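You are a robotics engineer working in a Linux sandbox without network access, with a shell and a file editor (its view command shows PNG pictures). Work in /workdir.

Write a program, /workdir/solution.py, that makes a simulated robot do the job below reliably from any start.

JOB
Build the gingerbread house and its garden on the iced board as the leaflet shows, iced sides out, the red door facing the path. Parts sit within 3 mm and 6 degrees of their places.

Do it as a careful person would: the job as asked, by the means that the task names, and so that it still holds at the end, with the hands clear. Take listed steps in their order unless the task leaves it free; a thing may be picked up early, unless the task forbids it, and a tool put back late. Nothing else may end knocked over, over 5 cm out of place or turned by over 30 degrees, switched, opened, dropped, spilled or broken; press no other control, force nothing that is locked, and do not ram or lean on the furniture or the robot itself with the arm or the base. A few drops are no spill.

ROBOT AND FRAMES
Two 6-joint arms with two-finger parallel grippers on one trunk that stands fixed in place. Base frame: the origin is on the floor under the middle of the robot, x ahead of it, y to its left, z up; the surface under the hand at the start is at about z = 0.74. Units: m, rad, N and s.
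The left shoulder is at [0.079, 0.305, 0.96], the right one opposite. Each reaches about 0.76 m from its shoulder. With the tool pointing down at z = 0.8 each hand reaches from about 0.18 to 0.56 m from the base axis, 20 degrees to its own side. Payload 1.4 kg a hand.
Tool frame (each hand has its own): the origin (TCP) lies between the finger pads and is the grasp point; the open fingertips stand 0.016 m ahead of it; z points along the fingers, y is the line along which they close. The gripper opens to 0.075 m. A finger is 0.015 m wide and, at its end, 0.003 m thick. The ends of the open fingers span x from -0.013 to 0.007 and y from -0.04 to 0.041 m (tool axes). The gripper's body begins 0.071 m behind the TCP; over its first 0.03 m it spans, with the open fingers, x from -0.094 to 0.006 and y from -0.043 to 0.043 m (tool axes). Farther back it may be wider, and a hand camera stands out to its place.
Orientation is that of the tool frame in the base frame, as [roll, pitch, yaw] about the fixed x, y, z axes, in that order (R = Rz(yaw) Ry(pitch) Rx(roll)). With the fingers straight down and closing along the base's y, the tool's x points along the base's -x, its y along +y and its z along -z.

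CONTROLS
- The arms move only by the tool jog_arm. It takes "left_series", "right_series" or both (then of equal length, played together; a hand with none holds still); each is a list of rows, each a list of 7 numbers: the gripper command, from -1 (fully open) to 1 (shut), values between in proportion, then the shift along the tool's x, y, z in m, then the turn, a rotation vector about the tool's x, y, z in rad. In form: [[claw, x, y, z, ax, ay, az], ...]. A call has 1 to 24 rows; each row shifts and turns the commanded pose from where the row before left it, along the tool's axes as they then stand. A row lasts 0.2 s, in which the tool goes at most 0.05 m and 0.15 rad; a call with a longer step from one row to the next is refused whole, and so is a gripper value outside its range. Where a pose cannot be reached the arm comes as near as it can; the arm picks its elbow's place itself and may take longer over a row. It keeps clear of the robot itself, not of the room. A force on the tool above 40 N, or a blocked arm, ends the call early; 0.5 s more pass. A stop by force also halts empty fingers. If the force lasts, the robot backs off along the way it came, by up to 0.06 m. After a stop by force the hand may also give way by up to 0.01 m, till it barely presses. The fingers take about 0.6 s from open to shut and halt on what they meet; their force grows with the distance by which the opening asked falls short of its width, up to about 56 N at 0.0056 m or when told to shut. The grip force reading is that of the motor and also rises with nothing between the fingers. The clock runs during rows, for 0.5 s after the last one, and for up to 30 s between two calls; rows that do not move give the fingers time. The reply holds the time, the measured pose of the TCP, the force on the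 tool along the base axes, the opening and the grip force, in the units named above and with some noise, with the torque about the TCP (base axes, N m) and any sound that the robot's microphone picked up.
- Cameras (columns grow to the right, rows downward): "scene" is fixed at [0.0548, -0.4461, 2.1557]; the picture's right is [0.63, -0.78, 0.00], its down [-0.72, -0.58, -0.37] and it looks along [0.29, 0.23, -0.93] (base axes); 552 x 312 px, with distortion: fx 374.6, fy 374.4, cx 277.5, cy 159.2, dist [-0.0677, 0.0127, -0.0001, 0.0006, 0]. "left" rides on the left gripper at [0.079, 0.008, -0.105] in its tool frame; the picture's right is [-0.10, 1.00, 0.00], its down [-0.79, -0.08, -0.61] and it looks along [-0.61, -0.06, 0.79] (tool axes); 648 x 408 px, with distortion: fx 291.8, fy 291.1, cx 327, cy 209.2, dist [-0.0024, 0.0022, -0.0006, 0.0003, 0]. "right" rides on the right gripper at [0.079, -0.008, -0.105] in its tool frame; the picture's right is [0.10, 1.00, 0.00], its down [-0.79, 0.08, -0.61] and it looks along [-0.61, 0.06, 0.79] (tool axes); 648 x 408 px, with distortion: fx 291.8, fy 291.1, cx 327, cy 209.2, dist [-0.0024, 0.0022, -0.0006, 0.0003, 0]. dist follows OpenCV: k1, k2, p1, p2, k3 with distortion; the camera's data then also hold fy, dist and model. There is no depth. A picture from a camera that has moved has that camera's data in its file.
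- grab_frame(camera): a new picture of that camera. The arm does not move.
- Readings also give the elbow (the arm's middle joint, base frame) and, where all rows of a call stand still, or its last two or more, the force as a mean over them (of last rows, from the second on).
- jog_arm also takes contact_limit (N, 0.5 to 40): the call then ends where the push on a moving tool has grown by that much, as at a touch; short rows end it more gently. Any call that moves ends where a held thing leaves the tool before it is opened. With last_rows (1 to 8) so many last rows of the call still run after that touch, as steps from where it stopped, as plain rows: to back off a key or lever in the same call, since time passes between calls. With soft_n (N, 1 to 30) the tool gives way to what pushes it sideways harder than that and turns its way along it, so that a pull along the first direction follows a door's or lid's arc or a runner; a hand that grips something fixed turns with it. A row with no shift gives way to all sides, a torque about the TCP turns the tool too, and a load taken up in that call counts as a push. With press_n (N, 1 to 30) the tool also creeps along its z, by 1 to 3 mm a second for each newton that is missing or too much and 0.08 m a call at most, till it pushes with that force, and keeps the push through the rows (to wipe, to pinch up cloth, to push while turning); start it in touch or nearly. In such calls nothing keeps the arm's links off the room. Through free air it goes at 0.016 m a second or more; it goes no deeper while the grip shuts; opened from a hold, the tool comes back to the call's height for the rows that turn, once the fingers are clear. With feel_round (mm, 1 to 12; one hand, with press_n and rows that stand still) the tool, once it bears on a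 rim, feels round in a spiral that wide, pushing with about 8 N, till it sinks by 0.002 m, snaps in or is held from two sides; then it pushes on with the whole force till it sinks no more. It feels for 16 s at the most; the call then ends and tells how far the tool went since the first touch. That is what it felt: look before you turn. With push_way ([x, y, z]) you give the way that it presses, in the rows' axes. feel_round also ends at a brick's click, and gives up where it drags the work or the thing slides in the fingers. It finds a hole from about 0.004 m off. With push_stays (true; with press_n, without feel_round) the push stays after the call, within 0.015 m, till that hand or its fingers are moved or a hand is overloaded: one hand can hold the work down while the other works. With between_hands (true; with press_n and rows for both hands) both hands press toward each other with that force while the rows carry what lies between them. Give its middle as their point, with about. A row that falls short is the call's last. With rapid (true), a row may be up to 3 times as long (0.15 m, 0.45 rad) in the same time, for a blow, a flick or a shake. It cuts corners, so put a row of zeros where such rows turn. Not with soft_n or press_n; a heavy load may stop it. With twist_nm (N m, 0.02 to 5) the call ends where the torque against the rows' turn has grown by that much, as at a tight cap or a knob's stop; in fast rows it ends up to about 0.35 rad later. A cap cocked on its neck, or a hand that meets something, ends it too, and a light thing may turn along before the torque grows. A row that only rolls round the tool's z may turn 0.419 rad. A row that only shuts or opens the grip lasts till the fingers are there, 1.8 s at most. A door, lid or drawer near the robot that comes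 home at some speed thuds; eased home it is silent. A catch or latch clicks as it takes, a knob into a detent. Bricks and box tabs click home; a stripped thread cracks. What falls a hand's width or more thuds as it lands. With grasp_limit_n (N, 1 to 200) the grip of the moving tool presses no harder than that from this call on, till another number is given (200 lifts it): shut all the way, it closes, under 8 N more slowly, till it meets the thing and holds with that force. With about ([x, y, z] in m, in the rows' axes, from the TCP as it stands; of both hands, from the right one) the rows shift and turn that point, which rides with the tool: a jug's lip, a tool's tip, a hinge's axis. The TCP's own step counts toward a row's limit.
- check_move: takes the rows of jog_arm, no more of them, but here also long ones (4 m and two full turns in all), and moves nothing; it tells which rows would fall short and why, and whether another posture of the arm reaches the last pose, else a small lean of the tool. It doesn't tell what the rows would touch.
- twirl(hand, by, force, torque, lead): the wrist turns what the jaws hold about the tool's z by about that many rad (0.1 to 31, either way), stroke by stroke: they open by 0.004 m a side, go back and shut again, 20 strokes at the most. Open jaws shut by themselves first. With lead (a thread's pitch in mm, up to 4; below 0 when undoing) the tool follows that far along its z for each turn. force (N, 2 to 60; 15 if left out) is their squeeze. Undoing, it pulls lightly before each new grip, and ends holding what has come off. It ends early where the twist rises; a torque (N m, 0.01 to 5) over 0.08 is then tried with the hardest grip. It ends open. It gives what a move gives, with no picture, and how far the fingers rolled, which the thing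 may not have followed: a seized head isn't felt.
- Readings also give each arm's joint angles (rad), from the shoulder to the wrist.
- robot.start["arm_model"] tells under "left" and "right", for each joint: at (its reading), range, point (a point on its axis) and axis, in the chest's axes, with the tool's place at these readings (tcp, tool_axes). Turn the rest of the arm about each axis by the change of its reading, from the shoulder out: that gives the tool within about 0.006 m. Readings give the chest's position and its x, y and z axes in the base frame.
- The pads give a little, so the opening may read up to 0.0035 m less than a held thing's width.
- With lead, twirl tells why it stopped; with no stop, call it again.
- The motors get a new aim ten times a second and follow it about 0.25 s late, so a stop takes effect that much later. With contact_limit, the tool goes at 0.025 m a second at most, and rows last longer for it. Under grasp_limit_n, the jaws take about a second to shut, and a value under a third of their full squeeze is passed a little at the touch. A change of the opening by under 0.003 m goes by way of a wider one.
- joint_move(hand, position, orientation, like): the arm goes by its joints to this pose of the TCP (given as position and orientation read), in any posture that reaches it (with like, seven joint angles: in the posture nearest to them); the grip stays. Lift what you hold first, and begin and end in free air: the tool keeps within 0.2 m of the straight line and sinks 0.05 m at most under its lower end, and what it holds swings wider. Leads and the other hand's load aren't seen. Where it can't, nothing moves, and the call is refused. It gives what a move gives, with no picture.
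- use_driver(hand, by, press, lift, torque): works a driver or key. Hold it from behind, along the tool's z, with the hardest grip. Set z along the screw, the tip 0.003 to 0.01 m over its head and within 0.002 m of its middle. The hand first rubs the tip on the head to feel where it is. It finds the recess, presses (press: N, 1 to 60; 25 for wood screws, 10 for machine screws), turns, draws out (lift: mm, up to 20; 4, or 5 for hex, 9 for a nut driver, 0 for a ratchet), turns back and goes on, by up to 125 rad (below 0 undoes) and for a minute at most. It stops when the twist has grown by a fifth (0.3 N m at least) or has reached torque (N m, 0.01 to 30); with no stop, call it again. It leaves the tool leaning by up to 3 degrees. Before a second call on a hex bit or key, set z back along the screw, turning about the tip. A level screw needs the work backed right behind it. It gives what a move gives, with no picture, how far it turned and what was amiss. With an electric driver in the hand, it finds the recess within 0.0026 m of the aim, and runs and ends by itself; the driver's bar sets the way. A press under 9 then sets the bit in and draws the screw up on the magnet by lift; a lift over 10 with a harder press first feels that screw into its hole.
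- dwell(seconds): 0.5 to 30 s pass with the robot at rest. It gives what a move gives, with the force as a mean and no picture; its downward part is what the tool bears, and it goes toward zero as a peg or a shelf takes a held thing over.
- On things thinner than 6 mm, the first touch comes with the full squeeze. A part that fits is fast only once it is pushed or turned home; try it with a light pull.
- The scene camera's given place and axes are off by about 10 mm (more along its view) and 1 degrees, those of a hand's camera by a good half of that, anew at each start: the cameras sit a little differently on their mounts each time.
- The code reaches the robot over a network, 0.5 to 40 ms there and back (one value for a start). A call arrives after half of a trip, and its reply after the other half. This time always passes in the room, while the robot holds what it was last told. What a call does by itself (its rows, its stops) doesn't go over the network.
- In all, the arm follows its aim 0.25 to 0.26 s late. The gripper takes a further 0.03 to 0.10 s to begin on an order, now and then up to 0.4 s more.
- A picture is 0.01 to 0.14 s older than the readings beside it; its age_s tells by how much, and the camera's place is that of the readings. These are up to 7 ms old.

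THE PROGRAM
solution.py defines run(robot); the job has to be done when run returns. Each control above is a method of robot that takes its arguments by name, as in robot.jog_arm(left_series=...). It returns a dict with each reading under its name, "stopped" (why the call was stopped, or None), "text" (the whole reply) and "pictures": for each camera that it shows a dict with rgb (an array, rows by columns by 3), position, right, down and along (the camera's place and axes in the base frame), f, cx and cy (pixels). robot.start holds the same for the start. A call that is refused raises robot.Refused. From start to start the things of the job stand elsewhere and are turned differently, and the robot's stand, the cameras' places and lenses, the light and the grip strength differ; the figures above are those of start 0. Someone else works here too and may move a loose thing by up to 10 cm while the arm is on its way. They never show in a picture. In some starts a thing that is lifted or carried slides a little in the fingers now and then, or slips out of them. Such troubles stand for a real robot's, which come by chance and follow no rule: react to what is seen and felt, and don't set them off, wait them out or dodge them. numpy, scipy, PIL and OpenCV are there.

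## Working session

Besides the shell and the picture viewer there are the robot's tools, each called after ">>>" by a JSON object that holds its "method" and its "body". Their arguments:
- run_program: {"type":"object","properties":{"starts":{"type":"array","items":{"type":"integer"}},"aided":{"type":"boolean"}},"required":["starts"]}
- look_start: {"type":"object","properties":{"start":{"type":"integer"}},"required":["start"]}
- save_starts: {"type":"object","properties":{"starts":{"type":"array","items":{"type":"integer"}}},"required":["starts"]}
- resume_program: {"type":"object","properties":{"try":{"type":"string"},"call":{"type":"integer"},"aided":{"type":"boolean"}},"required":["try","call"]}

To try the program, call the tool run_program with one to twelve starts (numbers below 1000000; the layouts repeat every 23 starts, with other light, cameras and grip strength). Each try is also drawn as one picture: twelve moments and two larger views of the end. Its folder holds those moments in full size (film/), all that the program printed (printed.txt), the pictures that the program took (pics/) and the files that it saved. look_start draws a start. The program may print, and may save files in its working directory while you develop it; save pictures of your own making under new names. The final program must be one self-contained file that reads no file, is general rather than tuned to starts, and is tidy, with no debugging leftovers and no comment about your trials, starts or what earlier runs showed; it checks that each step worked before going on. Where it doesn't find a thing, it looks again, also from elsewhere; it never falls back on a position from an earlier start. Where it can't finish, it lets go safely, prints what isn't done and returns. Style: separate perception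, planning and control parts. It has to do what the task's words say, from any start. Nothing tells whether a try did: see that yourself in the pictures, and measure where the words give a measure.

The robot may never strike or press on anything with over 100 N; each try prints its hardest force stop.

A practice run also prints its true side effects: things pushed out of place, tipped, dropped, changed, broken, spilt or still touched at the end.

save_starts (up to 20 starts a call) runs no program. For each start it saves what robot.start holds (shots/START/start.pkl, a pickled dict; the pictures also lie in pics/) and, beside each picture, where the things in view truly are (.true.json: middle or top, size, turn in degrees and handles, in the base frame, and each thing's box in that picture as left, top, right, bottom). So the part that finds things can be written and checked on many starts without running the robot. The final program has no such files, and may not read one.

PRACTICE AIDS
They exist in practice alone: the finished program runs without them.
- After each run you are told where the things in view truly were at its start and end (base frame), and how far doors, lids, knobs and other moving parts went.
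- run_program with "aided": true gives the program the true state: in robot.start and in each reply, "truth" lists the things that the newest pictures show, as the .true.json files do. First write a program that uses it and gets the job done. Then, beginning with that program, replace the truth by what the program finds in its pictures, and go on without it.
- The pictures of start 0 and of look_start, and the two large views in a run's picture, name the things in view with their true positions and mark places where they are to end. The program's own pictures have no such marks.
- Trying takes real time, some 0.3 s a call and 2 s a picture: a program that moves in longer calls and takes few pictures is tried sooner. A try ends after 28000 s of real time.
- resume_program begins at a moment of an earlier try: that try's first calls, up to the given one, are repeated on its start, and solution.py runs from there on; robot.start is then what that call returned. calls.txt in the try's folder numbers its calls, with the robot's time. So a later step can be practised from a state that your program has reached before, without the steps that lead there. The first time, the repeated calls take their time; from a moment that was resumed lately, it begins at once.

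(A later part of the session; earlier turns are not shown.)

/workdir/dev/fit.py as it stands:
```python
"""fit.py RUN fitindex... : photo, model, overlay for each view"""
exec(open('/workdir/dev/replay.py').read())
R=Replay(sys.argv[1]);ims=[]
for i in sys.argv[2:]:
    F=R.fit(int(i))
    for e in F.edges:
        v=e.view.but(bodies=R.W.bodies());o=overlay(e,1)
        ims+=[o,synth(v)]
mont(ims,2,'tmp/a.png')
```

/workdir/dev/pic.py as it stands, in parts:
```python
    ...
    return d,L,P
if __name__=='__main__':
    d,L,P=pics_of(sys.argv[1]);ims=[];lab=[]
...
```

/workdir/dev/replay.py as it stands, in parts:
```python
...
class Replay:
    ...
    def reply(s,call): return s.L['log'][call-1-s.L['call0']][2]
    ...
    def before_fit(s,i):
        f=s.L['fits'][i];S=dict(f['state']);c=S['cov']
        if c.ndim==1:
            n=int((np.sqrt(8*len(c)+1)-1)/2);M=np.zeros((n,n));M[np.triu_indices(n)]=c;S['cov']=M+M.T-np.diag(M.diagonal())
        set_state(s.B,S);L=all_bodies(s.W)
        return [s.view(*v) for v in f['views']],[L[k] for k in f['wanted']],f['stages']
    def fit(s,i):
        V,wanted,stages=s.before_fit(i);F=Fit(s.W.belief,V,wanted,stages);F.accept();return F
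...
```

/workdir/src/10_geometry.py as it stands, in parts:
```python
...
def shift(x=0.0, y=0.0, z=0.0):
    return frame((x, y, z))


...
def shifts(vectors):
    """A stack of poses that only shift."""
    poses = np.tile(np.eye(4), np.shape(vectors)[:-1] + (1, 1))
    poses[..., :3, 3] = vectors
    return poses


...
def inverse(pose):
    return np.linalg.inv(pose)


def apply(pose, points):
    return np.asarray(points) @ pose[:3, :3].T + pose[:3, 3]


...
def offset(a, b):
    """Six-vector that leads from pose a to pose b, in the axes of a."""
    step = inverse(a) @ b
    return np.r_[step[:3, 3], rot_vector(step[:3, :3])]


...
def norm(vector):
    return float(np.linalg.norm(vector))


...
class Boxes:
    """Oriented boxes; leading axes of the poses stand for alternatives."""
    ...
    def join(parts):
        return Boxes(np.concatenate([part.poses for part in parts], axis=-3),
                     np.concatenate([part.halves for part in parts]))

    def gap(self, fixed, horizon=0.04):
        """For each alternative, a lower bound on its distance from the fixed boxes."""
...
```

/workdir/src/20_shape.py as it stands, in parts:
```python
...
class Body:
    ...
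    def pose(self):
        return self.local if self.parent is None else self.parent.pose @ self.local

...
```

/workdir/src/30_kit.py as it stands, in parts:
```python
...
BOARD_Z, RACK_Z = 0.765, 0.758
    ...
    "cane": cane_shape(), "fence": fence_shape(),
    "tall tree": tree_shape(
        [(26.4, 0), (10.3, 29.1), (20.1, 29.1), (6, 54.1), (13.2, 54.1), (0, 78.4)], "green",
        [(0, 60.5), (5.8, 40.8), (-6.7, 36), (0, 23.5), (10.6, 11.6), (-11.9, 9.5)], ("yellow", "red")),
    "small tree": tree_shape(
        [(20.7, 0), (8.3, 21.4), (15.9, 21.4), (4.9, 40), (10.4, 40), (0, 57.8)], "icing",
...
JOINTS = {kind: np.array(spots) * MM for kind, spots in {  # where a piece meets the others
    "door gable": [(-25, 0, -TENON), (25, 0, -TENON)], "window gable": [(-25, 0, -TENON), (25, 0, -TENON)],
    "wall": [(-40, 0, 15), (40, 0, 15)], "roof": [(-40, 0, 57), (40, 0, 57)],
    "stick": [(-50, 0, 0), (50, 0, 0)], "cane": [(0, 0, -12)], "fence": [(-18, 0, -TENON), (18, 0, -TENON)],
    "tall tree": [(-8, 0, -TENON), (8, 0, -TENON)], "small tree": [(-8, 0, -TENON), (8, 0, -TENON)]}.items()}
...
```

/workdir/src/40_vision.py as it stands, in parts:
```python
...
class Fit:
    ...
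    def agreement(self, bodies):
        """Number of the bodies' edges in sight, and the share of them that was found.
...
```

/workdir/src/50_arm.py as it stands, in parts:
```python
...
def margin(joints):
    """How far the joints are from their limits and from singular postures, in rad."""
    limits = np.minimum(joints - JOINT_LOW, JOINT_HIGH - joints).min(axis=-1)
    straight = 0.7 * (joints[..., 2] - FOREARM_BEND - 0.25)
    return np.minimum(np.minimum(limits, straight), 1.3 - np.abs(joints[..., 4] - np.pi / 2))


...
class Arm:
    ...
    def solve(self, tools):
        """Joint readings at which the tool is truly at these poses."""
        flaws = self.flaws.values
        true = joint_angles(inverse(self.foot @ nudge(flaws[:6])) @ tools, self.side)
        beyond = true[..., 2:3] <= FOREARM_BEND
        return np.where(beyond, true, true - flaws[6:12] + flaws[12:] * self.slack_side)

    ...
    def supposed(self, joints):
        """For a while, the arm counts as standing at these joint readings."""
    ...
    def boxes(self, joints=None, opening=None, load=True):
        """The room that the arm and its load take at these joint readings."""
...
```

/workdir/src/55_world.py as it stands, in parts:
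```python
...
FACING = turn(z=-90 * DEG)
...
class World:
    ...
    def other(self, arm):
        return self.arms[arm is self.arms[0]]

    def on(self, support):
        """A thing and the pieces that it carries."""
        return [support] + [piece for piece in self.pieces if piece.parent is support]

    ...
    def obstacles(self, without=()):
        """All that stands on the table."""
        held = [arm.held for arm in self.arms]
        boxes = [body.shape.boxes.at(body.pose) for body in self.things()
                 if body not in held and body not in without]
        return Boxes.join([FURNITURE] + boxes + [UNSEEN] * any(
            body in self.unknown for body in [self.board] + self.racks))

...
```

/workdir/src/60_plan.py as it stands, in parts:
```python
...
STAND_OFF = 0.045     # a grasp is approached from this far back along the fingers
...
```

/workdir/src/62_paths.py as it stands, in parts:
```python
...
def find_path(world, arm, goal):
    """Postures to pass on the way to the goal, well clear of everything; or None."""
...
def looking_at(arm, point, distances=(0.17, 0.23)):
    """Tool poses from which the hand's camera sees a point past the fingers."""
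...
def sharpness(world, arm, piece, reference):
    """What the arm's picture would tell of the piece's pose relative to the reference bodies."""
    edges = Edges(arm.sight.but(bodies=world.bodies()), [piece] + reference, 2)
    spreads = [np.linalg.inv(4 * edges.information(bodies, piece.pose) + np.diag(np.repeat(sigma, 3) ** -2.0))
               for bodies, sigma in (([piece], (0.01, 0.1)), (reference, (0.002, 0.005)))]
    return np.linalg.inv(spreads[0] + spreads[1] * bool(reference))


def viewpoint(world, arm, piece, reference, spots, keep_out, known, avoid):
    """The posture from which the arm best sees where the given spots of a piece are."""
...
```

```bash
cd /workdir; cat > dev/truth.py <<'E'
"""truth.py RUN name c0 c1 : truth of a thing over calls"""
import sys,pickle,zlib,glob,numpy as np
L=pickle.loads(zlib.decompress(open(glob.glob('/workdir/runs/%s*'%sys.argv[1])[0]+'/log.pkl','rb').read()))
for c in range(int(sys.argv[3]),int(sys.argv[4])+1):
    n,kw,k=L['log'][c-1-L['call0']]
    T=[(np.round(np.array(t['centre'])*1e3,1).tolist(),t.get('yaw'),t.get('tilt')) for t in (k.get('truth') or []) if sys.argv[2] in t['name']]
    g=' '.join('%s %s w%.1f f%.1f'%(a[0],np.round(np.array(k[a+'_position'])*1e3).astype(int),k[a+'_grip_width']*1e3,k[a+'_finger_force']) for a in ('left','right') if a+'_position' in k and (a+'_series' in kw))
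    print(c,n[:4],kw.get('camera',''),g,T,(k.get('stopped') or '')[:60])
E
python3 dev/truth.py 039_start21 window 34 71; python3 dev/truth.py 039_start2/ stick 602 620 2>/dev/null || python3 dev/truth.py 039_start2 stick 602 620
```

```text
34 jog_  l [576   2 811] w6.8 f4.3 [([580.0, -50.0, 815.0], 91.0, 0)] 
35 grab left  [([580.0, -50.0, 815.0], 91.0, 0)] 
36 grab right  [([580.0, -50.0, 815.0], 91.0, 0)] 
37 jog_  l [578   2 811] w13.9 f0.1 [([580.0, -50.0, 815.0], 91.0, 0)] 
38 jog_  l [576  36 838] w13.9 f0.1 [([574.0, -50.0, 815.0], 90.0, 6)] 
39 grab left  [([574.0, -50.0, 815.0], 90.0, 6)] 
40 grab right  [([574.0, -50.0, 815.0], 90.0, 6)] 
41 jog_  r [489 -53 955] w75.0 f0.1 [([574.0, -50.0, 815.0], 90.0, 6)] 
42 jog_  r [489 -54 956] w0.0 f40.6 [([574.0, -50.0, 815.0], 90.0, 6)] 
43 jog_  r [489 -53 956] w75.0 f0.0 [([574.0, -50.0, 815.0], 90.0, 6)] 
44 grab right  [([574.0, -50.0, 815.0], 90.0, 6)] 
45 jog_  r [517 -41 893] w75.0 f0.1 [([574.0, -50.0, 815.0], 90.0, 6)] 
46 grab right  [([574.0, -50.0, 815.0], 90.0, 6)] 
47 jog_  r [555 -44 875] w75.0 f0.0 [([574.0, -50.0, 815.0], 90.0, 6)] 
48 grab right  [([574.0, -50.0, 815.0], 90.0, 6)] 
49 jog_  r [558 -42 877] w75.0 f0.0 [([574.0, -50.0, 815.0], 90.0, 6)] 
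50 jog_  r [558 -41 876] w75.0 f0.1 [([574.0, -50.0, 815.0], 90.0, 6)] 
51 jog_  r [557 -41 876] w66.8 f3.9 [([574.0, -50.0, 815.0], 90.0, 6)] 
52 jog_  r [552 -42 880] w66.8 f4.3 [([571.0, -51.0, 815.0], 90.0, 10)] 
53 jog_  r [551 -40 880] w66.8 f3.7 [([571.0, -51.0, 815.0], 90.0, 9)] 
54 jog_  r [552 -41 881] w66.9 f4.2 [([571.0, -51.0, 815.0], 90.0, 9)] 
55 jog_  l [ 281  361 1122] w13.9 f0.0 [([571.0, -51.0, 817.0], 90.0, 9)] 
56 jog_  l [ 272  366 1124] w13.9 f0.1 [([571.0, -51.0, 817.0], 90.0, 9)] 
57 jog_  r [562 -40 918] w66.6 f2.7 [([581.0, -46.0, 851.0], 91.0, 11)] stopped in row 6 (right hand): the held thing left the tool;
58 jog_  r [567 -43 924] w66.6 f2.5 [([587.0, -47.0, 857.0], 90.0, 12)] 
59 grab right  [([587.0, -47.0, 857.0], 90.0, 12)] 
60 jog_  r [560 -40 930] w66.6 f2.9 [([578.0, -51.0, 865.0], 89.0, 8)] 
61 grab right  [([578.0, -51.0, 865.0], 89.0, 8)] 
62 jog_  r [570 -37 931] w66.6 f2.7 [([580.0, -48.0, 866.0], 90.0, 1)] 
63 grab right  [([580.0, -48.0, 866.0], 90.0, 1)] 
64 jog_  r [570 -38 900] w66.6 f2.3 [([578.0, -50.0, 835.0], 90.0, 0)] 
65 grab right  [([578.0, -50.0, 835.0], 90.0, 0)] 
66 jog_  r [570 -38 884] w66.6 f3.4 [([579.0, -50.0, 819.0], 90.0, 0)] 
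67 jog_  r [571 -37 880] w66.6 f2.6 [([580.0, -49.0, 815.0], 90.0, 0)] 
68 grab right  [([580.0, -49.0, 815.0], 90.0, 0)] 
69 jog_  r [571 -36 879] w74.6 f0.0 [([580.0, -49.0, 815.0], 90.0, 0)] 
70 jog_  r [538 -28 911] w74.6 f0.0 [([580.0, -49.0, 815.0], 90.0, 0)] 
71 grab right  [([580.0, -49.0, 815.0], 90.0, 0)] 
602 jog_  r [ 531 -417  785] w25.0 f0.1 [([530.0, -442.0, 771.0], -8.0, 90)] 
603 grab right  [([530.0, -442.0, 771.0], -8.0, 90)] 
604 jog_  r [ 532 -419  783] w25.0 f0.0 [([530.0, -442.0, 771.0], -8.0, 90)] 
605 jog_  r [ 530 -415  782] w25.0 f0.2 [([530.0, -442.0, 771.0], -8.0, 90)] 
606 jog_  r [ 531 -415  782] w10.6 f3.7 [([529.0, -442.0, 771.0], 171.0, 90)] 
607 jog_  r [ 533 -416  804] w10.6 f3.2 [([531.0, -443.0, 794.0], 171.0, 90)] stopped in row 7 (right hand): the held thing left the tool;
608 jog_  l [ 271  364 1131] w74.8 f0.0 [([531.0, -442.0, 794.0], 171.0, 90)] 
609 jog_  r [ 553 -318  853] w10.6 f3.6 [([564.0, -339.0, 842.0], 156.0, 92)] stopped in row 9 (right hand): the held thing left the tool;
610 jog_  r [ 527 -189  913] w10.6 f3.1 [([549.0, -197.0, 902.0], -159.0, 92)] stopped in row 7 (right hand): the held thing left the tool;
611 jog_  r [ 521 -108  915] w10.6 f3.2 [([546.0, -104.0, 904.0], -89.0, 90)] stopped in row 7 (right hand): the held thing left the tool;
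612 jog_  r [ 514 -103  920] w10.6 f3.1 [([540.0, -101.0, 909.0], -107.0, 91)] 
613 grab right  [([540.0, -101.0, 909.0], -107.0, 91)] 
614 jog_  r [ 511 -105  909] w10.6 f3.5 [([536.0, -101.0, 897.0], -121.0, 91)] stopped in row 6 (right hand): the held thing left the tool;
615 jog_  r [ 517 -102  920] w10.6 f3.0 [([542.0, -99.0, 909.0], -99.0, 90)] 
616 grab right  [([542.0, -99.0, 909.0], -99.0, 90)] 
617 jog_  r [ 514 -104  917] w10.6 f3.3 [([540.0, -101.0, 906.0], -99.0, 90)] stopped in row 5 (right hand): the held thing left the tool;
618 jog_  r [ 515 -102  918] w10.6 f2.9 [([541.0, -100.0, 908.0], -101.0, 90)] 
619 grab right  [([541.0, -100.0, 908.0], -101.0, 90)] 
620 jog_  r [ 514 -105  910] w10.6 f2.5 [([539.0, -101.0, 899.0], -109.0, 91)] stopped in row 5 (right hand): the held thing left the tool;
```

```bash
cd /workdir; grep -l grasp_limit dev/*.py; grep -n "grasp_limit" dev/ex*.py dev/x*.py dev/bot.py | cut -c1-220; for r in runs/00[3-9]* runs/01* runs/02[0-4]*; do echo "## $r"; grep -i -E "limit|lim |pinch|grip|squeeze" $r/printed.txt 2>/dev/null | head -12 | cut -c1-170; done | head -120
```

```text
## runs/004_start2
['stopped', 'text', 'time', 'left_position', 'left_orientation', 'left_force', 'left_wrist_torque', 'left_grip_width', 'left_finger_force', 'left_joint angles', 'left_elb
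left_grip_width: 0.0753
right_grip_width: 0.0748
## runs/005_start2
## runs/006_start2
## runs/007_start2
left_grip_width: 0.0753
right_grip_width: 0.0
left_grip_width: 0.0753
right_grip_width: 0.0
left_grip_width: 0.0003
right_grip_width: 0.0
## runs/007_start25
left_grip_width: 0.0753
right_grip_width: 0.0
left_grip_width: 0.0753
right_grip_width: 0.0
left_grip_width: 0.0753
right_grip_width: 0.0
left_grip_width: 0.0002
right_grip_width: 0.0
## runs/008_start2
## runs/009_start2
left_grip_width: 0.0058
right_grip_width: 0.0748
## runs/010_start2
## runs/011_start2
## runs/012_start2
## runs/013_start2
## runs/014_start2
limit 1 39.7/0.0N/0.9s 17.7/0.0N/1.7s 9.0/0.1N/1.5s 6.3/0.1N/1.3s 0.0/5.8N/0.7s 10.1/0.1N/1.4s
limit 3 40.2/0.0N/0.9s 20.8/0.1N/1.7s 8.2/0.1N/1.4s 7.8/0.1N/0.9s 0.0/0.1N/1.0s 9.9/0.1N/0.9s
limit 7 39.9/0.1N/0.9s 20.6/0.2N/1.8s 10.8/0.1N/1.1s 6.7/0.1N/1.3s 0.0/4.8N/0.9s 9.9/0.1N/0.9s
limit 8 40.0/0.1N/1.0s 19.5/0.0N/1.7s 9.1/0.1N/1.1s 7.6/0.0N/1.3s 0.2/0.0N/0.9s 10.0/0.1N/0.8s
limit 15 39.9/0.0N/0.9s 21.9/0.1N/2.1s 10.3/0.1N/1.2s 6.5/0.1N/1.2s 0.2/5.1N/1.0s 9.8/0.0N/0.9s
limit 200 40.1/0.0N/1.0s 19.9/0.0N/0.9s 9.9/0.0N/0.9s 6.0/0.2N/1.2s 0.0/43.9N/0.7s 10.2/0.0N/1.0s
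## runs/015_start2
## runs/016_start2
## runs/017_start2
## runs/018_start2
## runs/019_start2
## runs/020_start2
## runs/021_start2
## runs/022_start2
## runs/023_start2
## runs/024_start12
## runs/024_start3
## runs/024_start40
## runs/024_start7
```

```bash
cd /workdir; for r in runs/01[0-9]* runs/020*; do echo "## $r $(ls $r | tr '\n' ' ')"; head -c 700 $r/printed.txt | cut -c1-200 | head -7; done 2>/dev/null | head -100; cat dev/ex4.py | head -40
```

```text
## runs/010_start2 calls.txt film film.png printed.txt solution.py 
11 43.4 0.0111 0.0 [-0.9, -0.6, -0.4] [0.5134, 0.3542, 0.8266] []
7.5 44.5 0.0072 0.2 [0.5, 0.5, -0.8] [0.5135, 0.3543, 0.8268] []
7 50.4 0.0072 0.3 [1.5, 0.6, 0.4] [0.5136, 0.3542, 0.827] []
6.6 51.8 0.0069 0.8 [1.2, 0.8, 0.6] [0.5137, 0.3543, 0.8272] ['heard: crash']
## runs/011_start2 calls.txt film film.png pics printed.txt solution.py 
11 43.1 0.0111 0.0 [-0.9, -0.6, -0.4] [0.5133, 0.3542, 0.8266] []
1 44.5 0.0071 3.4 [-0.1, 0.5, -0.4] [0.5135, 0.3545, 0.8267] []
2 45.6 0.0071 3.4 [0.1, -0.3, 0.3] [0.5135, 0.3545, 0.8268] []
[{'name': 'gingerbread door gable', 'centre': [0.515, 0.335, 0.807], 'size': [0.116, 0.007, 0.119], 'yaw': -79.0, 'tilt': 0, 'foot_top_z': [0.747, 0.866]}, {'name': 'gingerbread window gable', 'centre
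## runs/012_start2 calls.txt film film.png printed.txt solution.py 
11 43.1 0.0111 0.0 [-0.9, -0.6, -0.4] [0.5133, 0.3542, 0.8266] []
9 44.7 0.0093 0.1 [0.7, 0.5, -0.6] [0.5136, 0.3544, 0.8267] []
8 46.0 0.0093 0.1 [1.5, 0.4, -0.4] [0.5136, 0.3544, 0.8268] []
7.6 47.4 0.0093 0.0 [-1.2, 0.3, 0.4] [0.5133, 0.3545, 0.8268] []
7.3 48.7 0.0093 0.2 [0.8, 0.0, -0.5] [0.5137, 0.3543, 0.8268] []
7.1 50.0 0.0078 0.1 [1.2, 1.7, -1.2] [0.5141, 0.3546, 0.827] []
6.9 51.4 0.0078 0.1 [1.3, -0.1, 0.5] [0.5141, 0.3544, 0.827] []
## runs/013_start2 calls.txt film film.png printed.txt solution.py 
(1, 11, 0.9) 43.9 0.0071 3.4 [-0.1, 0.5, -0.4] [0.5135, 0.3545, 0.8267] []
(1, 12.3, 1.7) 46.5 0.0059 5.2 [-0.2, 0.5, 0.0] [0.5129, 0.3542, 0.8267] ['heard: crash']
## runs/014_start2 calls.txt film film.png printed.txt solution.py 
wig 0.0002 d 0.5 20.3/0.0N/1.1s 11.3/0.0N/1.0s -> 11.3/0.0N/0.8s 11.3/0.1N
wig 0.0002 d 1 20.3/0.0N/0.9s 11.4/0.1N/1.0s -> 9.9/0.1N/1.2s 9.9/0.0N
wig 0.0002 d 1.3 20.2/0.0N/1.0s 11.2/0.1N/0.7s -> 10.0/0.0N/1.2s 10.0/0.1N
wig 0.0002 d 1.6 19.8/0.1N/0.9s 10.8/0.0N/1.0s -> 9.8/0.0N/1.1s 9.8/0.1N
wig 0.0002 d 2 19.6/0.1N/1.0s 11.0/0.1N/0.7s -> 8.7/0.1N/1.3s 8.7/0.1N
wig 0.0002 d 2.5 19.9/0.0N/0.9s 10.7/0.0N/1.0s -> 8.4/0.0N/1.2s 8.4/0.0N
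wig 0.0002 d 3 20.1/0.0N/1.0s 11.2/0.1N/0.9s -> 8.0/0.2N/1.3s 8.0/0.0N
## runs/015_start2 calls.txt film film.png pics printed.txt solution.py 
11 43.1 0.0111 0.0 [-0.9, -0.6, -0.4] [0.5133, 0.3542, 0.8266] []
1 44.5 0.0071 3.4 [-0.1, 0.5, -0.4] [0.5135, 0.3545, 0.8267] []
lift 46.4 0.0071 3.4 [-0.1, 0.2, -1.3] [0.5131, 0.3537, 0.8639] []
[{'name': 'gingerbread door gable', 'centre': [0.514, 0.335, 0.844], 'size': [0.116, 0.007, 0.119], 'yaw': -79.0, 'tilt': 0, 'foot_top_z': [0.784, 0.903]}]
4 47.4 0.0071 3.0 [-0.1, -0.1, -0.7] [0.5137, 0.3537, 0.8647] []
6 48.9 0.0056 9.1 [0.2, -0.3, -1.3] [0.5137, 0.3537, 0.8648] ['heard: crash']
[{'name': 'gingerbread door gable', 'centre': [-7.75, -0.25, -59.952], 'size': [0.116, 0.007, 0.119], 'yaw': -79.0, 'tilt': 0, 'foot_top_z': [-60.011, -59.892]}]
## runs/016_start2 calls.txt film film.png printed.txt solution.py 
7.2: (e0.1 7.1 3.4N 0.9s) (e-0.1 7.9 0.1N 1.0s) (e0.0 6.8 0.5N 1.0s) (e-0.2 7.0 0.0N 0.9s) (e0.0 8.1 0.0N 0.7s) (e0.2 6.8 4.8N 1.0s) 
7.0: (e0.3 6.7 6.0N 0.8s) (e0.1 6.8 0.7N 0.9s) (e-0.2 7.0 0.3N 0.9s) (e0.1 6.6 4.9N 0.7s) (e-0.2 7.8 0.1N 0.8s) (e-0.3 7.6 0.0N 1.0s) 
6.8: (e-0.2 7.6 0.0N 0.9s) (e0.3 6.9 1.6N 5.5s) (e0.3 6.8 5.3N 0.7s) (e0.1 6.8 6.4N 1.0s) (e0.2 7.1 5.8N 0.9s) (e-0.1 7.2 0.4N 0.9s) 
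6.6: (e-0.1 6.8 5.3N 0.7s) (e-0.1 7.0 6.0N 0.7s) (e-0.1 7.2 6.0N 1.0s) (e-0.1 7.1 6.7N 0.9s) (e-0.2 7.7 0.1N 0.9s) (e-0.3 7.6 0.1N 0.7s) 
6.4: (e-0.4 7.1 0.7N 0.8s) (e0.1 7.3 0.2N 1.2s)  BROKE False True
## runs/017_start2 calls.txt film film.png grip.npy printed.txt solution.py 
## runs/018_start2 calls.txt film film.png grip.npy pics printed.txt solution.py 
## runs/019_start2 calls.txt film film.png printed.txt solution.py 
start 13.20 sd 0.19 ctrl 6.45 predicted 4.7 got (20.8, 0.1, 1.1999999999999957, True)
## runs/020_start2 calls.txt film film.png printed.txt solution.py 
Traceback (most recent call last):
  File "solution.py", line 1871, in run
    T0=time.time();SPY=Spy(robot);B=Builder(SPY)
def run(robot):
    B=Bot(robot)
    R=Ry(-0.8)@DOWN
    for h,p,d in (('right',(0.345,-0.17,0.772),(1,0,0)),('right',(0.36,-0.42,0.764),(1,0,0)),('left',(0.355,0.24,0.764),(1,0,0))):
        B.g[h]=1
        p=np.array(p);d=np.array(d)
        B.travel(h,T_of(R,p+[0,0,0.12]))
        B.send(h,[T_of(R,p)],2);print(B.r['text'][:600])
        for k in range(1,9):
            B.send(h,[T_of(R,p+d*0.008*k)],3)
            print(h,k,np.array(B.r[h+'_position'])-p,B.r[h+'_force'],B.r['stopped'])
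            if B.r['stopped']: B.cmd[h]=pose(B.r,h);break
        B.snap(h)
        B.send(h,[T_of(R,p),T_of(R,p+[0,0,0.12])])
```

```bash
cd /workdir; python3 dev/truth.py 039_start21 "wall" 208 217 | cut -c1-260;  python3 dev/truth.py 039_start21 "gable" 215 215| cut -c1-260; python3 dev/fit.py 039_start21 81
```

```text
208 grab left  [([538.0, -95.0, 904.0], -1.0, 0), ([539.0, -8.0, 795.0], -180.0, 0), ([368.0, 279.0, 749.0], -109.0, 0)] 
209 jog_  r [528 -82 865] w7.0 f4.7 [([541.0, -94.0, 836.0], 0.0, 1), ([539.0, -8.0, 795.0], -180.0, 0), ([368.0, 279.0, 749.0], -109.0, 0)] 
210 grab right  [([541.0, -94.0, 836.0], 0.0, 1), ([539.0, -8.0, 795.0], -180.0, 0), ([368.0, 279.0, 749.0], -109.0, 0)] 
211 grab left  [([541.0, -94.0, 836.0], 0.0, 1), ([539.0, -8.0, 795.0], -180.0, 0), ([368.0, 279.0, 749.0], -109.0, 0)] 
212 jog_  r [526 -82 848] w7.0 f5.1 [([539.0, -93.0, 819.0], 0.0, 1), ([539.0, -8.0, 795.0], -180.0, 0), ([368.0, 279.0, 749.0], -109.0, 0)] 
213 jog_  r [526 -82 838] w7.0 f4.9 [([538.0, -93.0, 810.0], 0.0, 1), ([539.0, -8.0, 795.0], -180.0, 0), ([368.0, 279.0, 749.0], -109.0, 0)] 
214 jog_  r [525 -82 828] w7.0 f5.0 [([538.0, -93.0, 800.0], 0.0, 1), ([539.0, -8.0, 795.0], -180.0, 0), ([368.0, 279.0, 749.0], -109.0, 0)] 
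215 jog_  r [527 -81 824] w7.0 f4.8 [([540.0, -92.0, 795.0], 0.0, 0), ([539.0, -8.0, 795.0], -180.0, 0), ([368.0, 279.0, 749.0], -109.0, 0)] 
216 grab right  [([540.0, -92.0, 795.0], 0.0, 0), ([539.0, -8.0, 795.0], -180.0, 0), ([368.0, 279.0, 749.0], -109.0, 0)] 
217 grab left  [([540.0, -92.0, 795.0], 0.0, 0), ([539.0, -8.0, 795.0], -180.0, 0), ([368.0, 279.0, 749.0], -109.0, 0)] 
215 jog_  r [527 -81 824] w7.0 f4.8 [([500.0, -51.0, 815.0], -90.0, 0), ([580.0, -50.0, 815.0], 90.0, 0)] 
```

View /workdir/tmp/a.png

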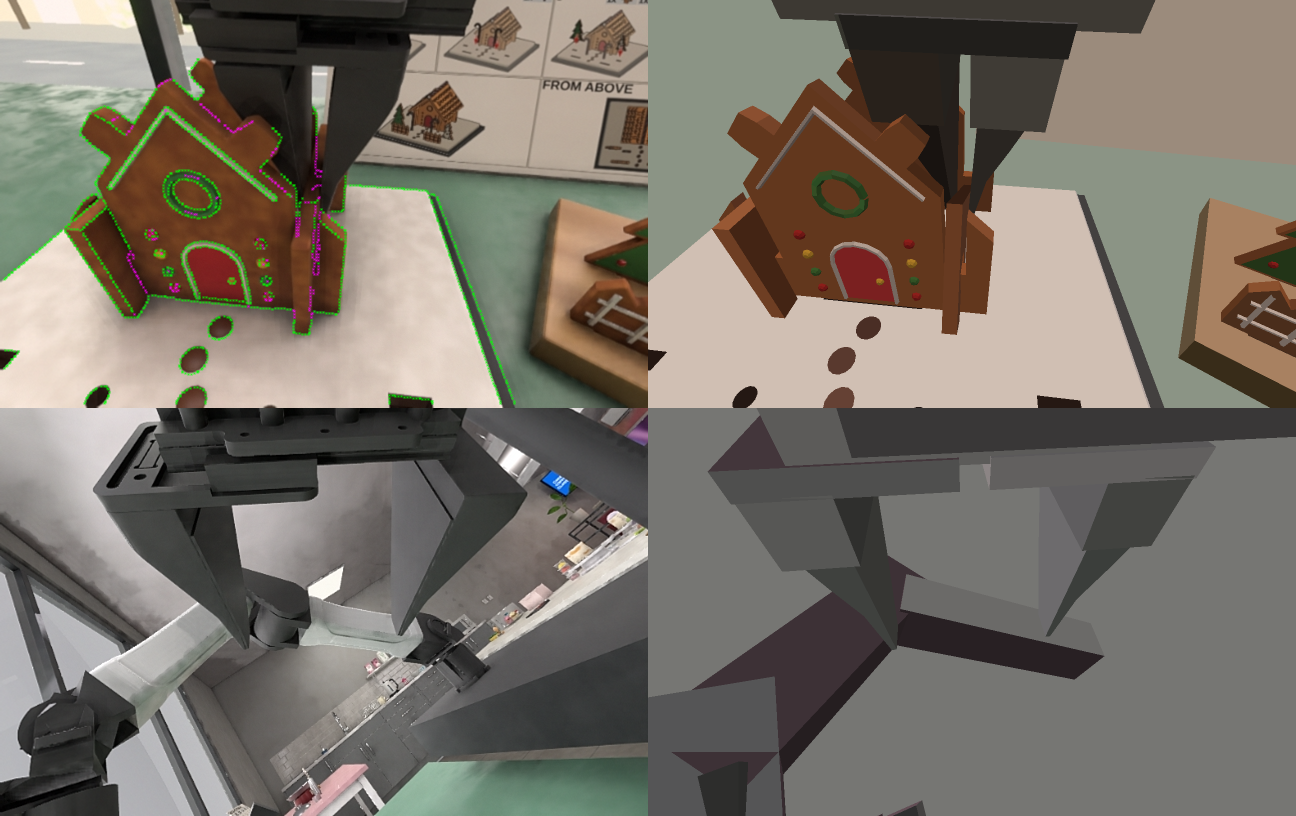

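```bash
cd /workdir; ls -l --time-style=full-iso runs/039_start21 runs/039_start2 | cut -c24-120; cat > tmp/c2.py <<'E'
exec(open('/workdir/dev/replay.py').read())
R=Replay(sys.argv[1]);W=R.W
V,wanted,st=R.before_fit(int(sys.argv[2]))
arm=next(a for a in W.arms if a.held);w=W.other(arm);piece=arm.held;built=W.on(W.board)
place=next(p for p in W.places if p.piece is None);seat=place.pose
tool_at=lambda h:W.board.pose@shifts(place.way*h)@seat@inverse(piece.local)
tools=[tool_at(0), tool_at(0) @ shift(z=-STAND_OFF), tool_at(place.mouth)]
keep=Boxes.join([arm.boxes()] + [arm.boxes(arm.solve(tool)) for tool in tools])
with arm.supposed(arm.solve(tools[-1])):
    P=w.solve(looking_at(w,apply(piece.pose,JOINTS[piece.name].mean(axis=0))));print(len(P),(margin(P)>0.1).sum(),(margin(P)>0.03).sum());P=P[margin(P)>0.1]
    g1=w.boxes(P).gap(W.obstacles());g2=w.boxes(P).gap(keep);print((g1>.02).sum(),(g2>.03).sum(),((g1>.02)&(g2>.03)).sum())
    known=0.1*sharpness(W,arm,piece,built)
    ps=viewpoint(W,w,piece,built,JOINTS[piece.name],keep,known,[])
    levers = np.vstack([np.c_[np.eye(3), np.cross(np.eye(3), spot).T] for spot in JOINTS[piece.name]])
    for p in ps[:12]:
        with w.supposed(p):
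            S=np.linalg.inv(known+sharpness(W,w,piece,built));print(p,w.camera.pose[:3,3],np.sqrt(np.diag(levers@S@levers.T))[:3]*1e3,end=' ')
        print(find_path(W,w,p) is not None)
E
python3 tmp/c2.py 039_start21 77; python3 tmp/c2.py 039_start2 76
```

```text
t    12816 1970-01-01 00:00:00.000000000 +0000 calls.txt
t     4096 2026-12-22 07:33:19.502391845 +0000 film
t  1523180 1970-01-01 00:00:00.000000000 +0000 film.png
t 39018884 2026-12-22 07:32:29.818390029 +0000 log.pkl
t     8578 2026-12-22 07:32:29.864070315 +0000 notes.txt
t    20480 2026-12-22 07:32:24.619085028 +0000 pics
t      782 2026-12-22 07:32:29.864070315 +0000 printed.txt
t   122357 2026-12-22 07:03:46.440152889 +0000 solution.py



t     5383 1970-01-01 00:00:00.000000000 +0000 calls.txt
t     4096 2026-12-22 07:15:58.350353792 +0000 film
t  1477316 1970-01-01 00:00:00.000000000 +0000 film.png
t 18060092 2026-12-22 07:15:19.342352366 +0000 log.pkl
t     3955 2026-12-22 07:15:19.368660287 +0000 notes.txt
t    12288 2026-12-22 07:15:03.273801567 +0000 pics
t      987 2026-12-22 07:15:19.368660287 +0000 printed.txt
t   122357 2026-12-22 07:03:46.365390393 +0000 solution.py
2400 392 412
51 0 0
[ 0.382 -0.217  2.701 -0.604  0.491 -0.851] [0.35  0.187 0.921] [2.934 0.672 2.075] True
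2400 438 453
201 1 0
```

```bash
cd /workdir; cat > dev/err.py <<'E'
"""err.py RUN i0 i1 : after each fit, the held piece's middle against the truth (board-relative), in the tool's axes"""
exec(open('/workdir/dev/replay.py').read())
KEY={'door gable':'door gable','window gable':'window gable','wall':'side wall','roof':'roof panel','stick':'peppermint','cane':'candy cane','fence':'fence','tall tree':'tall ginger','small tree':'small ginger'}
def true_board(R):
    for n,kw,k in R.L['log']:
        for t in k.get('truth') or []:
            if 'board' in t['name']: return shift(*t['centre'][:2],BOARD_Z)@FACING
def true_error(R,call,piece):
    to=true_board(R)@inverse(R.W.board.pose);m=apply(to,piece.middle)
    T=[t for t in R.reply(call).get('truth') or [] if KEY[piece.name] in t['name'] and 'rack' not in t['name']]
    if not T: return None
    t=min(T,key=lambda t:norm(t['centre']-m));up=(to@piece.pose)[:3,2]
    return to[:3,:3].T@(m-t['centre']),np.degrees(np.arccos(up[2]))-t['tilt']
if __name__=='__main__':
    R=Replay(sys.argv[1]);W=R.W;last=None
    for i in range(int(sys.argv[2]),int(sys.argv[3])+1):
        f=R.L['fits'][i]
        if f['views']==last: continue
        last=f['views'];j=i
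        while j+1<len(R.L['fits']) and R.L['fits'][j+1]['views']==last: j+=1
        R.before_fit(i);arm=next((a for a in W.arms if a.held),None)
        if not arm: continue
        p=arm.held;e0=true_error(R,f['views'][0][0],p);l0=p.local
        F=R.fit(j if j-i==4 else i);e1=true_error(R,f['views'][0][0],p)
        if e0 is None: continue
        A=arm.tool.pose[:3,:3].T*1e3
        print(i,j-i,p.name,arm.name[0],' '.join('%d%s'%(c,n[0]) for c,n in last),'before',np.round(A@e0[0],1),'%.1f'%e0[1],'after',np.round(A@e1[0],1),'%.1f'%e1[1],'in hand',np.round(offset(inverse(l0),inverse(p.local))*1e3).astype(int),'%d/%.2f'%F.agreement([p]))
E
python3 dev/err.py 039_start2 8 250
```

```text
13 0 window gable l 28r before [1.8 3.2 4. ] 0.2 after [4.5 3.4 1.2] 0.1 in hand [-1  0  4  0  4 -2] 329/0.91
14 0 window gable l 31r before [4.9 3.4 1.2] -0.0 after [4.9 3.  0.8] -0.1 in hand [ 0  0  0 -2  1  0] 341/0.94
15 0 window gable l 36r 37l before [3.2 4.1 1.7] 0.3 after [2.1 3.6 1.2] 0.4 in hand [ 0  0  0 -4  2 -2] 133/0.80
16 3 window gable l 40r 41l before [1.9 3.7 1.4] 0.5 after [1.3 3.4 0.2] 0.4 in hand [ 0  0  0  0  2 -5] 263/0.66
20 0 window gable r 55l before [-2.3 -0.6  8.4] -1.0 after [0.4 2.2 1.2] 0.2 in hand [  0   0   1  -1 -15  -8] 383/0.91
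21 0 window gable r 59l 60r before [1.3 1.8 2.4] 0.4 after [ 2.7  0.3 -0.6] 0.8 in hand [-1  0  0  4 -9  7] 212/0.86
22 0 window gable r 64l 65r before [ 2.3  0.8 -0.6] 0.7 after [ 0.1  0.2 -0.3] 0.2 in hand [0 0 1 1 7 1] 307/0.85
23 0 window gable l 76l 77r before [ 5.2  3.7 -0.5] -0.8 after [0.4 1.7 0.3] -0.8 in hand [ 2  0  0 -3 -3 -3] 303/0.96
24 0 window gable l 79l 80r before [1.5 1.3 0.2] -0.1 after [0.1 1.3 0.4] 0.2 in hand [ 0  0  0 -1  4  0] 293/0.95
25 0 window gable l 83l 84r before [ 1.4  3.  -0.5] 0.1 after [1.  2.  0.1] 0.4 in hand [ 0  0  0 -1  2  1] 228/0.94
30 0 door gable l 106l 107r before [ 0.6 -0.2  0.4] 0.2 after [-0.2 -0.9  1.1] 0.6 in hand [ 0  0  0 -4 -5 -4] 351/0.97
31 0 door gable l 109l 110r before [ 0.7 -0.4  0.5] 0.3 after [ 0.4 -1.2  0.7] 0.3 in hand [0 0 0 0 2 0] 435/0.96
32 0 door gable l 113l 114r before [1.4 0.  0.7] 0.2 after [ 1.  -0.7  1. ] 0.1 in hand [ 0  0  0  0 -3  0] 409/0.97
37 3 wall l 136r before [ 3.1 -1.7 -1.6] -0.9 after [-0.5 -1.9  0.1] -0.9 in hand [ 3  0 -2 -1 13 13] 231/0.71
41 0 wall l 140r 141l before [ 0.8 -1.6  0.2] -0.9 after [ 0.3 -0.4  0.7] -0.2 in hand [  0   0   0  -4   0 -15] 193/0.92
42 3 wall l 145r 146l before [ 0.1 -1.1  0.7] -0.2 after [-0.5 -1.   1. ] -0.1 in hand [ 0  0  0  0  2 -1] 156/0.67
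46 0 wall r 156r 157l before [-0.4 -0.4  0.6] -0.9 after [-0.3  0.1  0.1] -0.1 in hand [ -1   0   1  -1 -13  -1] 215/0.90
47 4 wall r 159r 160l before [0.1 1.3 0.5] 0.2 after [0.3 0.9 4.3] 5.9 in hand [  2   0  -5  -7 -99  -9] 75/0.81
52 0 wall r 165l before [2.5 1.1 2.5] 5.8 after [-0.8  1.7  0.8] 1.6 in hand [ 0  0  1  0 74  4] 231/0.82
53 0 wall r 169l 170r before [-0.4  2.   0.9] 1.7 after [-0.3  2.3  0.5] 1.6 in hand [-1  0  0  5  2  2] 123/0.82
54 0 wall r 173l 174r before [-0.2  2.3  0.5] 1.6 after [-1.   2.6 -0.6] 1.9 in hand [-1  0  0 -3 -6  2] 148/0.84
55 0 wall l 183r before [-0.7  2.3  1.3] 1.8 after [0.2 1.1 1.6] 0.5 in hand [ -1   0  -2 -18  28 -10] 180/0.90
56 3 wall l 187r 188l before [-0.8  1.9  2.1] 0.6 after [-0.6  1.8  1.8] 0.9 in hand [ 0  0  0 10 -7 -2] 130/0.79
60 3 wall l 192r 193l before [-0.8  1.8  1.9] 0.9 after [0.6 1.8 1.6] 1.0 in hand [ 0  0  0  4 -2  7] 226/0.69
64 0 wall r 201r before [-3.1 -1.8  3.6] 0.3 after [0.6 1.1 0.2] -0.2 in hand [-3  0  3  1  7  3] 179/0.84
65 0 wall r 206l before [ 1.9  2.8 -1.6] 0.7 after [-0.4  2.2 -1.4] 0.1 in hand [ 1  0 -1 -4  9  1] 202/0.94
66 0 wall r 210l 211r before [ 0.2  2.1 -1.4] 0.1 after [ 0.2  2.5 -1.7] 0.8 in hand [  0   0   0   3 -13  -3] 111/0.93
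67 0 wall r 215l 216r before [ 0.3  2.4 -1.7] 0.8 after [-0.5  2.7 -2.6] 0.7 in hand [ 0  0  0 -2  4 -1] 149/0.83
68 0 wall l 225r before [-2.5  2.3  0.9] 0.2 after [0.7 1.7 1.4] 0.2 in hand [-1  0 -1 -5  6 -5] 217/0.92
69 0 wall l 229r 230l before [-0.1  2.7  1.1] 0.2 after [1.3 2.7 1.1] 0.4 in hand [-1  0  0  1 -6  8] 147/0.88
70 3 wall l 234r 235l before [1.  2.7 0.9] 0.4 after [ 1.5  2.3 -0.2] 0.4 in hand [-1  0  1  0  1 -6] 170/0.79
74 0 wall r 244r before [-1.3 -1.8  4.4] -0.3 after [1.2 0.6 1. ] 0.8 in hand [ -2   0   3   1 -20   4] 171/0.82
75 3 wall r 246r before [0.8 2.7 0.1] -0.4 after [0.2 1.5 1.2] -0.3 in hand [ 0  0  0 -1  1 -2] 95/0.54
79 3 wall r 250r before [0.3 1.7 1.9] 0.4 after [-0.2  1.6  1.7] 0.2 in hand [0 0 1 3 9 0] 108/0.37
83 0 wall r 252r before [1.2 0.7 1.1] 0.6 after [ 0.4  1.1 -0.4] 0.4 in hand [0 0 2 2 4 0] 148/0.83
84 4 wall r 254r before [ 0.5  1.3 -1.3] 0.3 after [ 5.3  0.9 -6.6] 2.1 in hand [ -4   0   6   7 -29  -7] 109/0.74
89 0 wall r 260l before [ 5.6  2.1 -8.2] 2.4 after [ 0.7  1.5 -4. ] -0.2 in hand [  3   0  -2 -13  41   8] 199/0.90
90 0 wall r 263l before [ 2.1  1.2 -4.1] -0.3 after [ 1.6  1.2 -4. ] -0.3 in hand [ 0  0  0 -1 -1  0] 210/0.89
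91 0 wall r 267l 268r before [ 1.9  1.3 -3.7] -0.2 after [ 1.1  1.7 -3.2] 0.3 in hand [ 1  0 -1  3 -6 -5] 98/0.83
92 3 wall r 272l 273r before [ 1.6  1.8 -3.9] 0.3 after [ 0.6  2.1 -4.2] -0.1 in hand [ 0  0 -1 -2  7 -1] 144/0.66
96 0 wall l 285r before [-4.7  2.3  0.1] -0.1 after [0.6 1.8 1.2] 0.4 in hand [ -3   0  -2 -12  -2  -4] 189/0.90
97 3 wall l 289r 290l before [0.5 2.  1.1] 0.3 after [1.  2.  0.9] 0.6 in hand [-1  0  0  7 -8  3] 138/0.72
101 3 wall l 293r 294l before [1.1 2.  1.4] 0.5 after [1.6 1.7 0.7] 0.9 in hand [ 0  0  1  2 -6 -2] 193/0.66
105 0 wall r 302r before [-2.3 -1.3  3.8] 0.0 after [0.6 1.3 0.7] 0.7 in hand [ -2   0   3   1 -13   1] 166/0.80
106 3 wall r 304r before [ 1.4  2.7 -0.3] -0.5 after [0.6 1.3 1.2] -0.8 in hand [ 0  0  0 -1 13 -2] 129/0.50
110 3 wall r 308r before [0.9 0.9 1.8] 0.1 after [0.6 1.3 1.1] 0.5 in hand [0 0 1 4 9 3] 81/0.49
114 0 wall r 310r before [0.8 0.3 1. ] 0.6 after [0.4 1.3 0.2] 0.8 in hand [ 0  0  1  1 -3  3] 171/0.82
115 3 wall r 312r before [1.3 1.2 1.3] 0.3 after [0.8 1.2 0.9] 0.3 in hand [ 0  0  0 -3  4  2] 134/0.73
119 3 wall r 316r before [-0.3  0.8  0.6] -0.8 after [0.3 1.  0.8] -0.5 in hand [ 0  0  0  1 -5  1] 83/0.48
123 0 wall r 318r before [ 1.  -0.1 -0.3] -0.4 after [ 1.5 -0.2 -1.4] 0.2 in hand [  0   0   0   3 -12  -2] 171/0.81
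124 3 wall r 320r before [1.3 0.8 0.5] 0.3 after [ 1.   0.1 -0.1] 0.6 in hand [ 0  0  0 -1 -4  1] 126/0.74
128 3 wall r 325r before [ 0.9 -0.1  0. ] -0.9 after [ 1.4 -0.3 -0.2] -0.4 in hand [ 0  0  0  0 -9  0] 92/0.45
132 0 wall r 327r before [ 1.   0.5 -1.3] -0.7 after [ 1.6 -0.1 -2.4] 0.1 in hand [  0   0   0   2 -13  -3] 172/0.83
133 3 wall r 329r before [ 1.9  1.1 -1.7] 0.3 after [ 1.8  0.3 -1.8] 0.5 in hand [ 0  0  0 -1 -2  1] 126/0.76
137 3 wall r 334r before [ 1.6  0.4 -1. ] 0.2 after [ 1.8  0.6 -1. ] 0.3 in hand [0 0 0 1 0 1] 90/0.46
141 0 wall r 336r before [ 1.3  0.4 -1.9] -0.6 after [ 1.9  0.1 -1.6] -0.5 in hand [ 0  0  0  1 -2 -1] 166/0.82
142 3 wall r 338r before [ 1.8  0.8 -0.9] 0.2 after [ 1.6 -0.  -1. ] 0.5 in hand [ 0  0  0 -3 -4  1] 128/0.75
146 3 wall r 345r before [ 1.8  0.3 -1. ] 0.1 after [ 1.7  0.3 -1. ] 0.4 in hand [ 0  0  0  1 -1  0] 112/0.51
154 0 wall r 370l before [1.7 0.1 0.6] -0.0 after [ 0.4 -0.2  3. ] 0.4 in hand [  2   0  -3 -11   3   6] 419/0.89
155 3 wall r 375l 376r before [ 1.1 -1.7  4. ] 0.2 after [ 0.7 -1.4  3.6] -0.2 in hand [ 1  0  0  4 -6 -7] 63/0.51
159 3 wall r 379l 380r before [ 0.6 -1.4  3.5] -0.2 after [ 0.5 -1.6  3.6] -0.2 in hand [0 0 0 3 0 2] 77/0.42
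163 0 wall r 387l before [-0.9  2.2  4.2] 0.1 after [0.2 1.1 1.9] -0.4 in hand [-1  0  1  3 12  6] 350/0.93
164 0 wall r 392l 393r before [0.7 1.7 1.6] -0.4 after [1.5 2.1 0.9] -0.5 in hand [ 0  0  0 -3  2 -1] 127/0.95
165 0 wall r 396l 397r before [1.2 1.6 1.3] -0.4 after [-0.3  2.1  1.1] -0.5 in hand [ 0  0  0 -4  1 -2] 154/0.89
166 0 wall l 408r before [-0.2  3.7  0.8] -0.8 after [1.5 2.9 0.6] -0.4 in hand [ 0  0  0 -5 -6  1] 195/0.86
167 0 wall l 413r 414l before [1.3 4.1 1.3] -0.4 after [1.5 3.7 0.9] 0.2 in hand [  0   0   0  -3  -4 -13] 94/0.94
168 0 wall l 418r 419l before [1.4 3.9 1. ] 0.2 after [1.6 4.2 0.8] 0.5 in hand [  0   0   0   5 -14   7] 73/0.85
169 3 wall r 430r 431l before [ 0.2 -0.9  1.8] 0.3 after [-0.4 -1.8  0.7] 0.4 in hand [ 0  0  2  4 -9  3] 158/0.77
173 3 wall r 433r 434l before [ 0.2 -1.5  0.3] -0.6 after [-0.5 -1.9  0.9] -0.6 in hand [0 0 0 1 0 1] 135/0.70
177 3 wall r 438r 439l before [-0.8 -0.2  0.8] 0.1 after [-0.8 -1.1  1.7] 0.1 in hand [0 0 0 2 5 1] 136/0.46
181 3 wall r 442r 443l before [-0.4 -1.1  0.2] 0.2 after [-0.6 -1.9  1.1] 0.1 in hand [ 0  0  0 -1  2 -1] 155/0.76
185 3 wall r 445r 446l before [ 0.2 -1.5  0.7] 0.5 after [-0.8 -1.4  1. ] 0.4 in hand [ 0  0  0  1 -1 -1] 134/0.69
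189 3 wall r 450r 451l before [-1.5 -0.9  0.8] 0.0 after [-1.2 -1.   1.5] 0.2 in hand [ 0  0  0  3 -2  2] 134/0.46
193 3 wall r 454r 455l before [-0.  -1.3 -0.4] 0.2 after [-0.6 -2.5  0.7] 0.2 in hand [ 0  0  0 -2 -2  0] 153/0.76
197 3 wall r 457r 458l before [-0.3 -1.3  1.1] -0.4 after [-1.2 -1.5  1.4] -0.3 in hand [ 0  0  0  1 -3 -1] 143/0.68
201 3 wall r 461r 462l before [-0.2 -1.3  0.2] -0.8 after [-0.5 -1.3  1.3] -1.0 in hand [0 0 0 1 5 1] 137/0.43
205 3 wall r 465r 466l before [ 0.1 -1.1 -0.8] -0.7 after [ 2.4 -2.2 -0.1] -0.8 in hand [ 0  0  0 -2  5  0] 156/0.77
209 3 wall r 468r 469l before [ 0.6 -1.7  0.3] -0.2 after [-0.7 -2.1  0.6] -0.1 in hand [ 0  0  0  1 -5  1] 132/0.70
213 3 wall r 472r 473l before [-0.5 -1.3  0.6] -0.4 after [-1.6 -1.5  1.7] -0.9 in hand [ 0  0  0  2 10  1] 131/0.50
221 0 roof l 495r before [ 3.2  0.  -3.4] -0.2 after [0.1 0.5 0.4] 0.2 in hand [ 3  0 -3 -3  4 -6] 825/0.96
222 0 roof l 498r before [-0.3  0.6  0.5] 0.1 after [-0.4  0.5  0.6] 0.0 in hand [ 0  0  0  0 -2  0] 834/0.97
223 0 roof l 502r 503l before [ 0.2 -0.3 -0. ] 0.1 after [-0.4 -0.4  0.4] 0.2 in hand [ 0  0  0 -1  4  2] 181/0.85
224 3 roof l 507r 508l before [-0.6  0.4  1.2] 0.2 after [-1.   0.1  1.2] 0.2 in hand [-1  0 -1  1 -2 -6] 199/0.76
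228 0 roof r 518r 519l before [0.  3.5 4. ] 0.4 after [-1.9  0.8  1.1] 0.1 in hand [ 0  0  1 -1 -3  2] 1267/0.90
229 0 roof r 521r 522l before [-3.8  0.3  0.4] 0.7 after [-2.  1.  1.] 0.5 in hand [ 0  0  0  0 -1  0] 1210/0.89
230 0 roof r 527r 528l before [-1.7 -0.1  1.4] 0.1 after [-0.9  0.9  0.6] 0.1 in hand [  0   0   0  -2 -11  -5] 1086/0.87
235 0 roof l 550r before [ 1.3 -2.6 -2.3] -0.3 after [-1.3 -2.5  2. ] -0.3 in hand [ 2  0 -5 -3  2 -1] 226/0.95
236 0 roof l 553r before [-1.4 -2.2  1.8] -0.5 after [-1.9 -1.7  1.3] -0.4 in hand [ 0  0  0  0 -3  0] 257/0.95
237 3 roof l 558r 559l before [-1.3 -2.7  0.6] -0.2 after [-1.2 -3.3  1. ] -0.0 in hand [ 0  1  0  2 -5 -1] 114/0.73
241 3 roof l 563r 564l before [-1.7 -3.3  1.6] -0.0 after [-2.5 -3.5  1.3] 0.0 in hand [ 0  0  0  2 -1 -2] 176/0.61
245 0 roof r 572r 573l before [-0.7 -2.6  5.9] -0.1 after [-0.3 -1.8  2. ] -0.2 in hand [-1  0  3 -1 -8 -1] 240/0.93
246 0 roof r 575r 576l before [-0.3 -1.7  2.1] -0.9 after [-0.3 -1.4  2.4] -0.8 in hand [0 0 0 2 1 1] 184/0.97
247 0 roof r 581r 582l before [-0.2 -0.3  1.4] -0.2 after [-0.2 -0.3  1. ] 0.1 in hand [-1  0  0  1  2  5] 71/1.00
248 0 roof r 585r 586l before [-0.5 -0.5  1.7] -0.1 after [-0.6 -0.6  1.4] -0.1 in hand [ 0  0  0 -1  0  0] 71/0.97
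249 0 roof r 589r 590l before [-0.2 -1.   1.4] -0.0 after [-0.1 -0.9  1.8] 0.0 in hand [ 0  0  0 -1  0  0] 69/0.97
```

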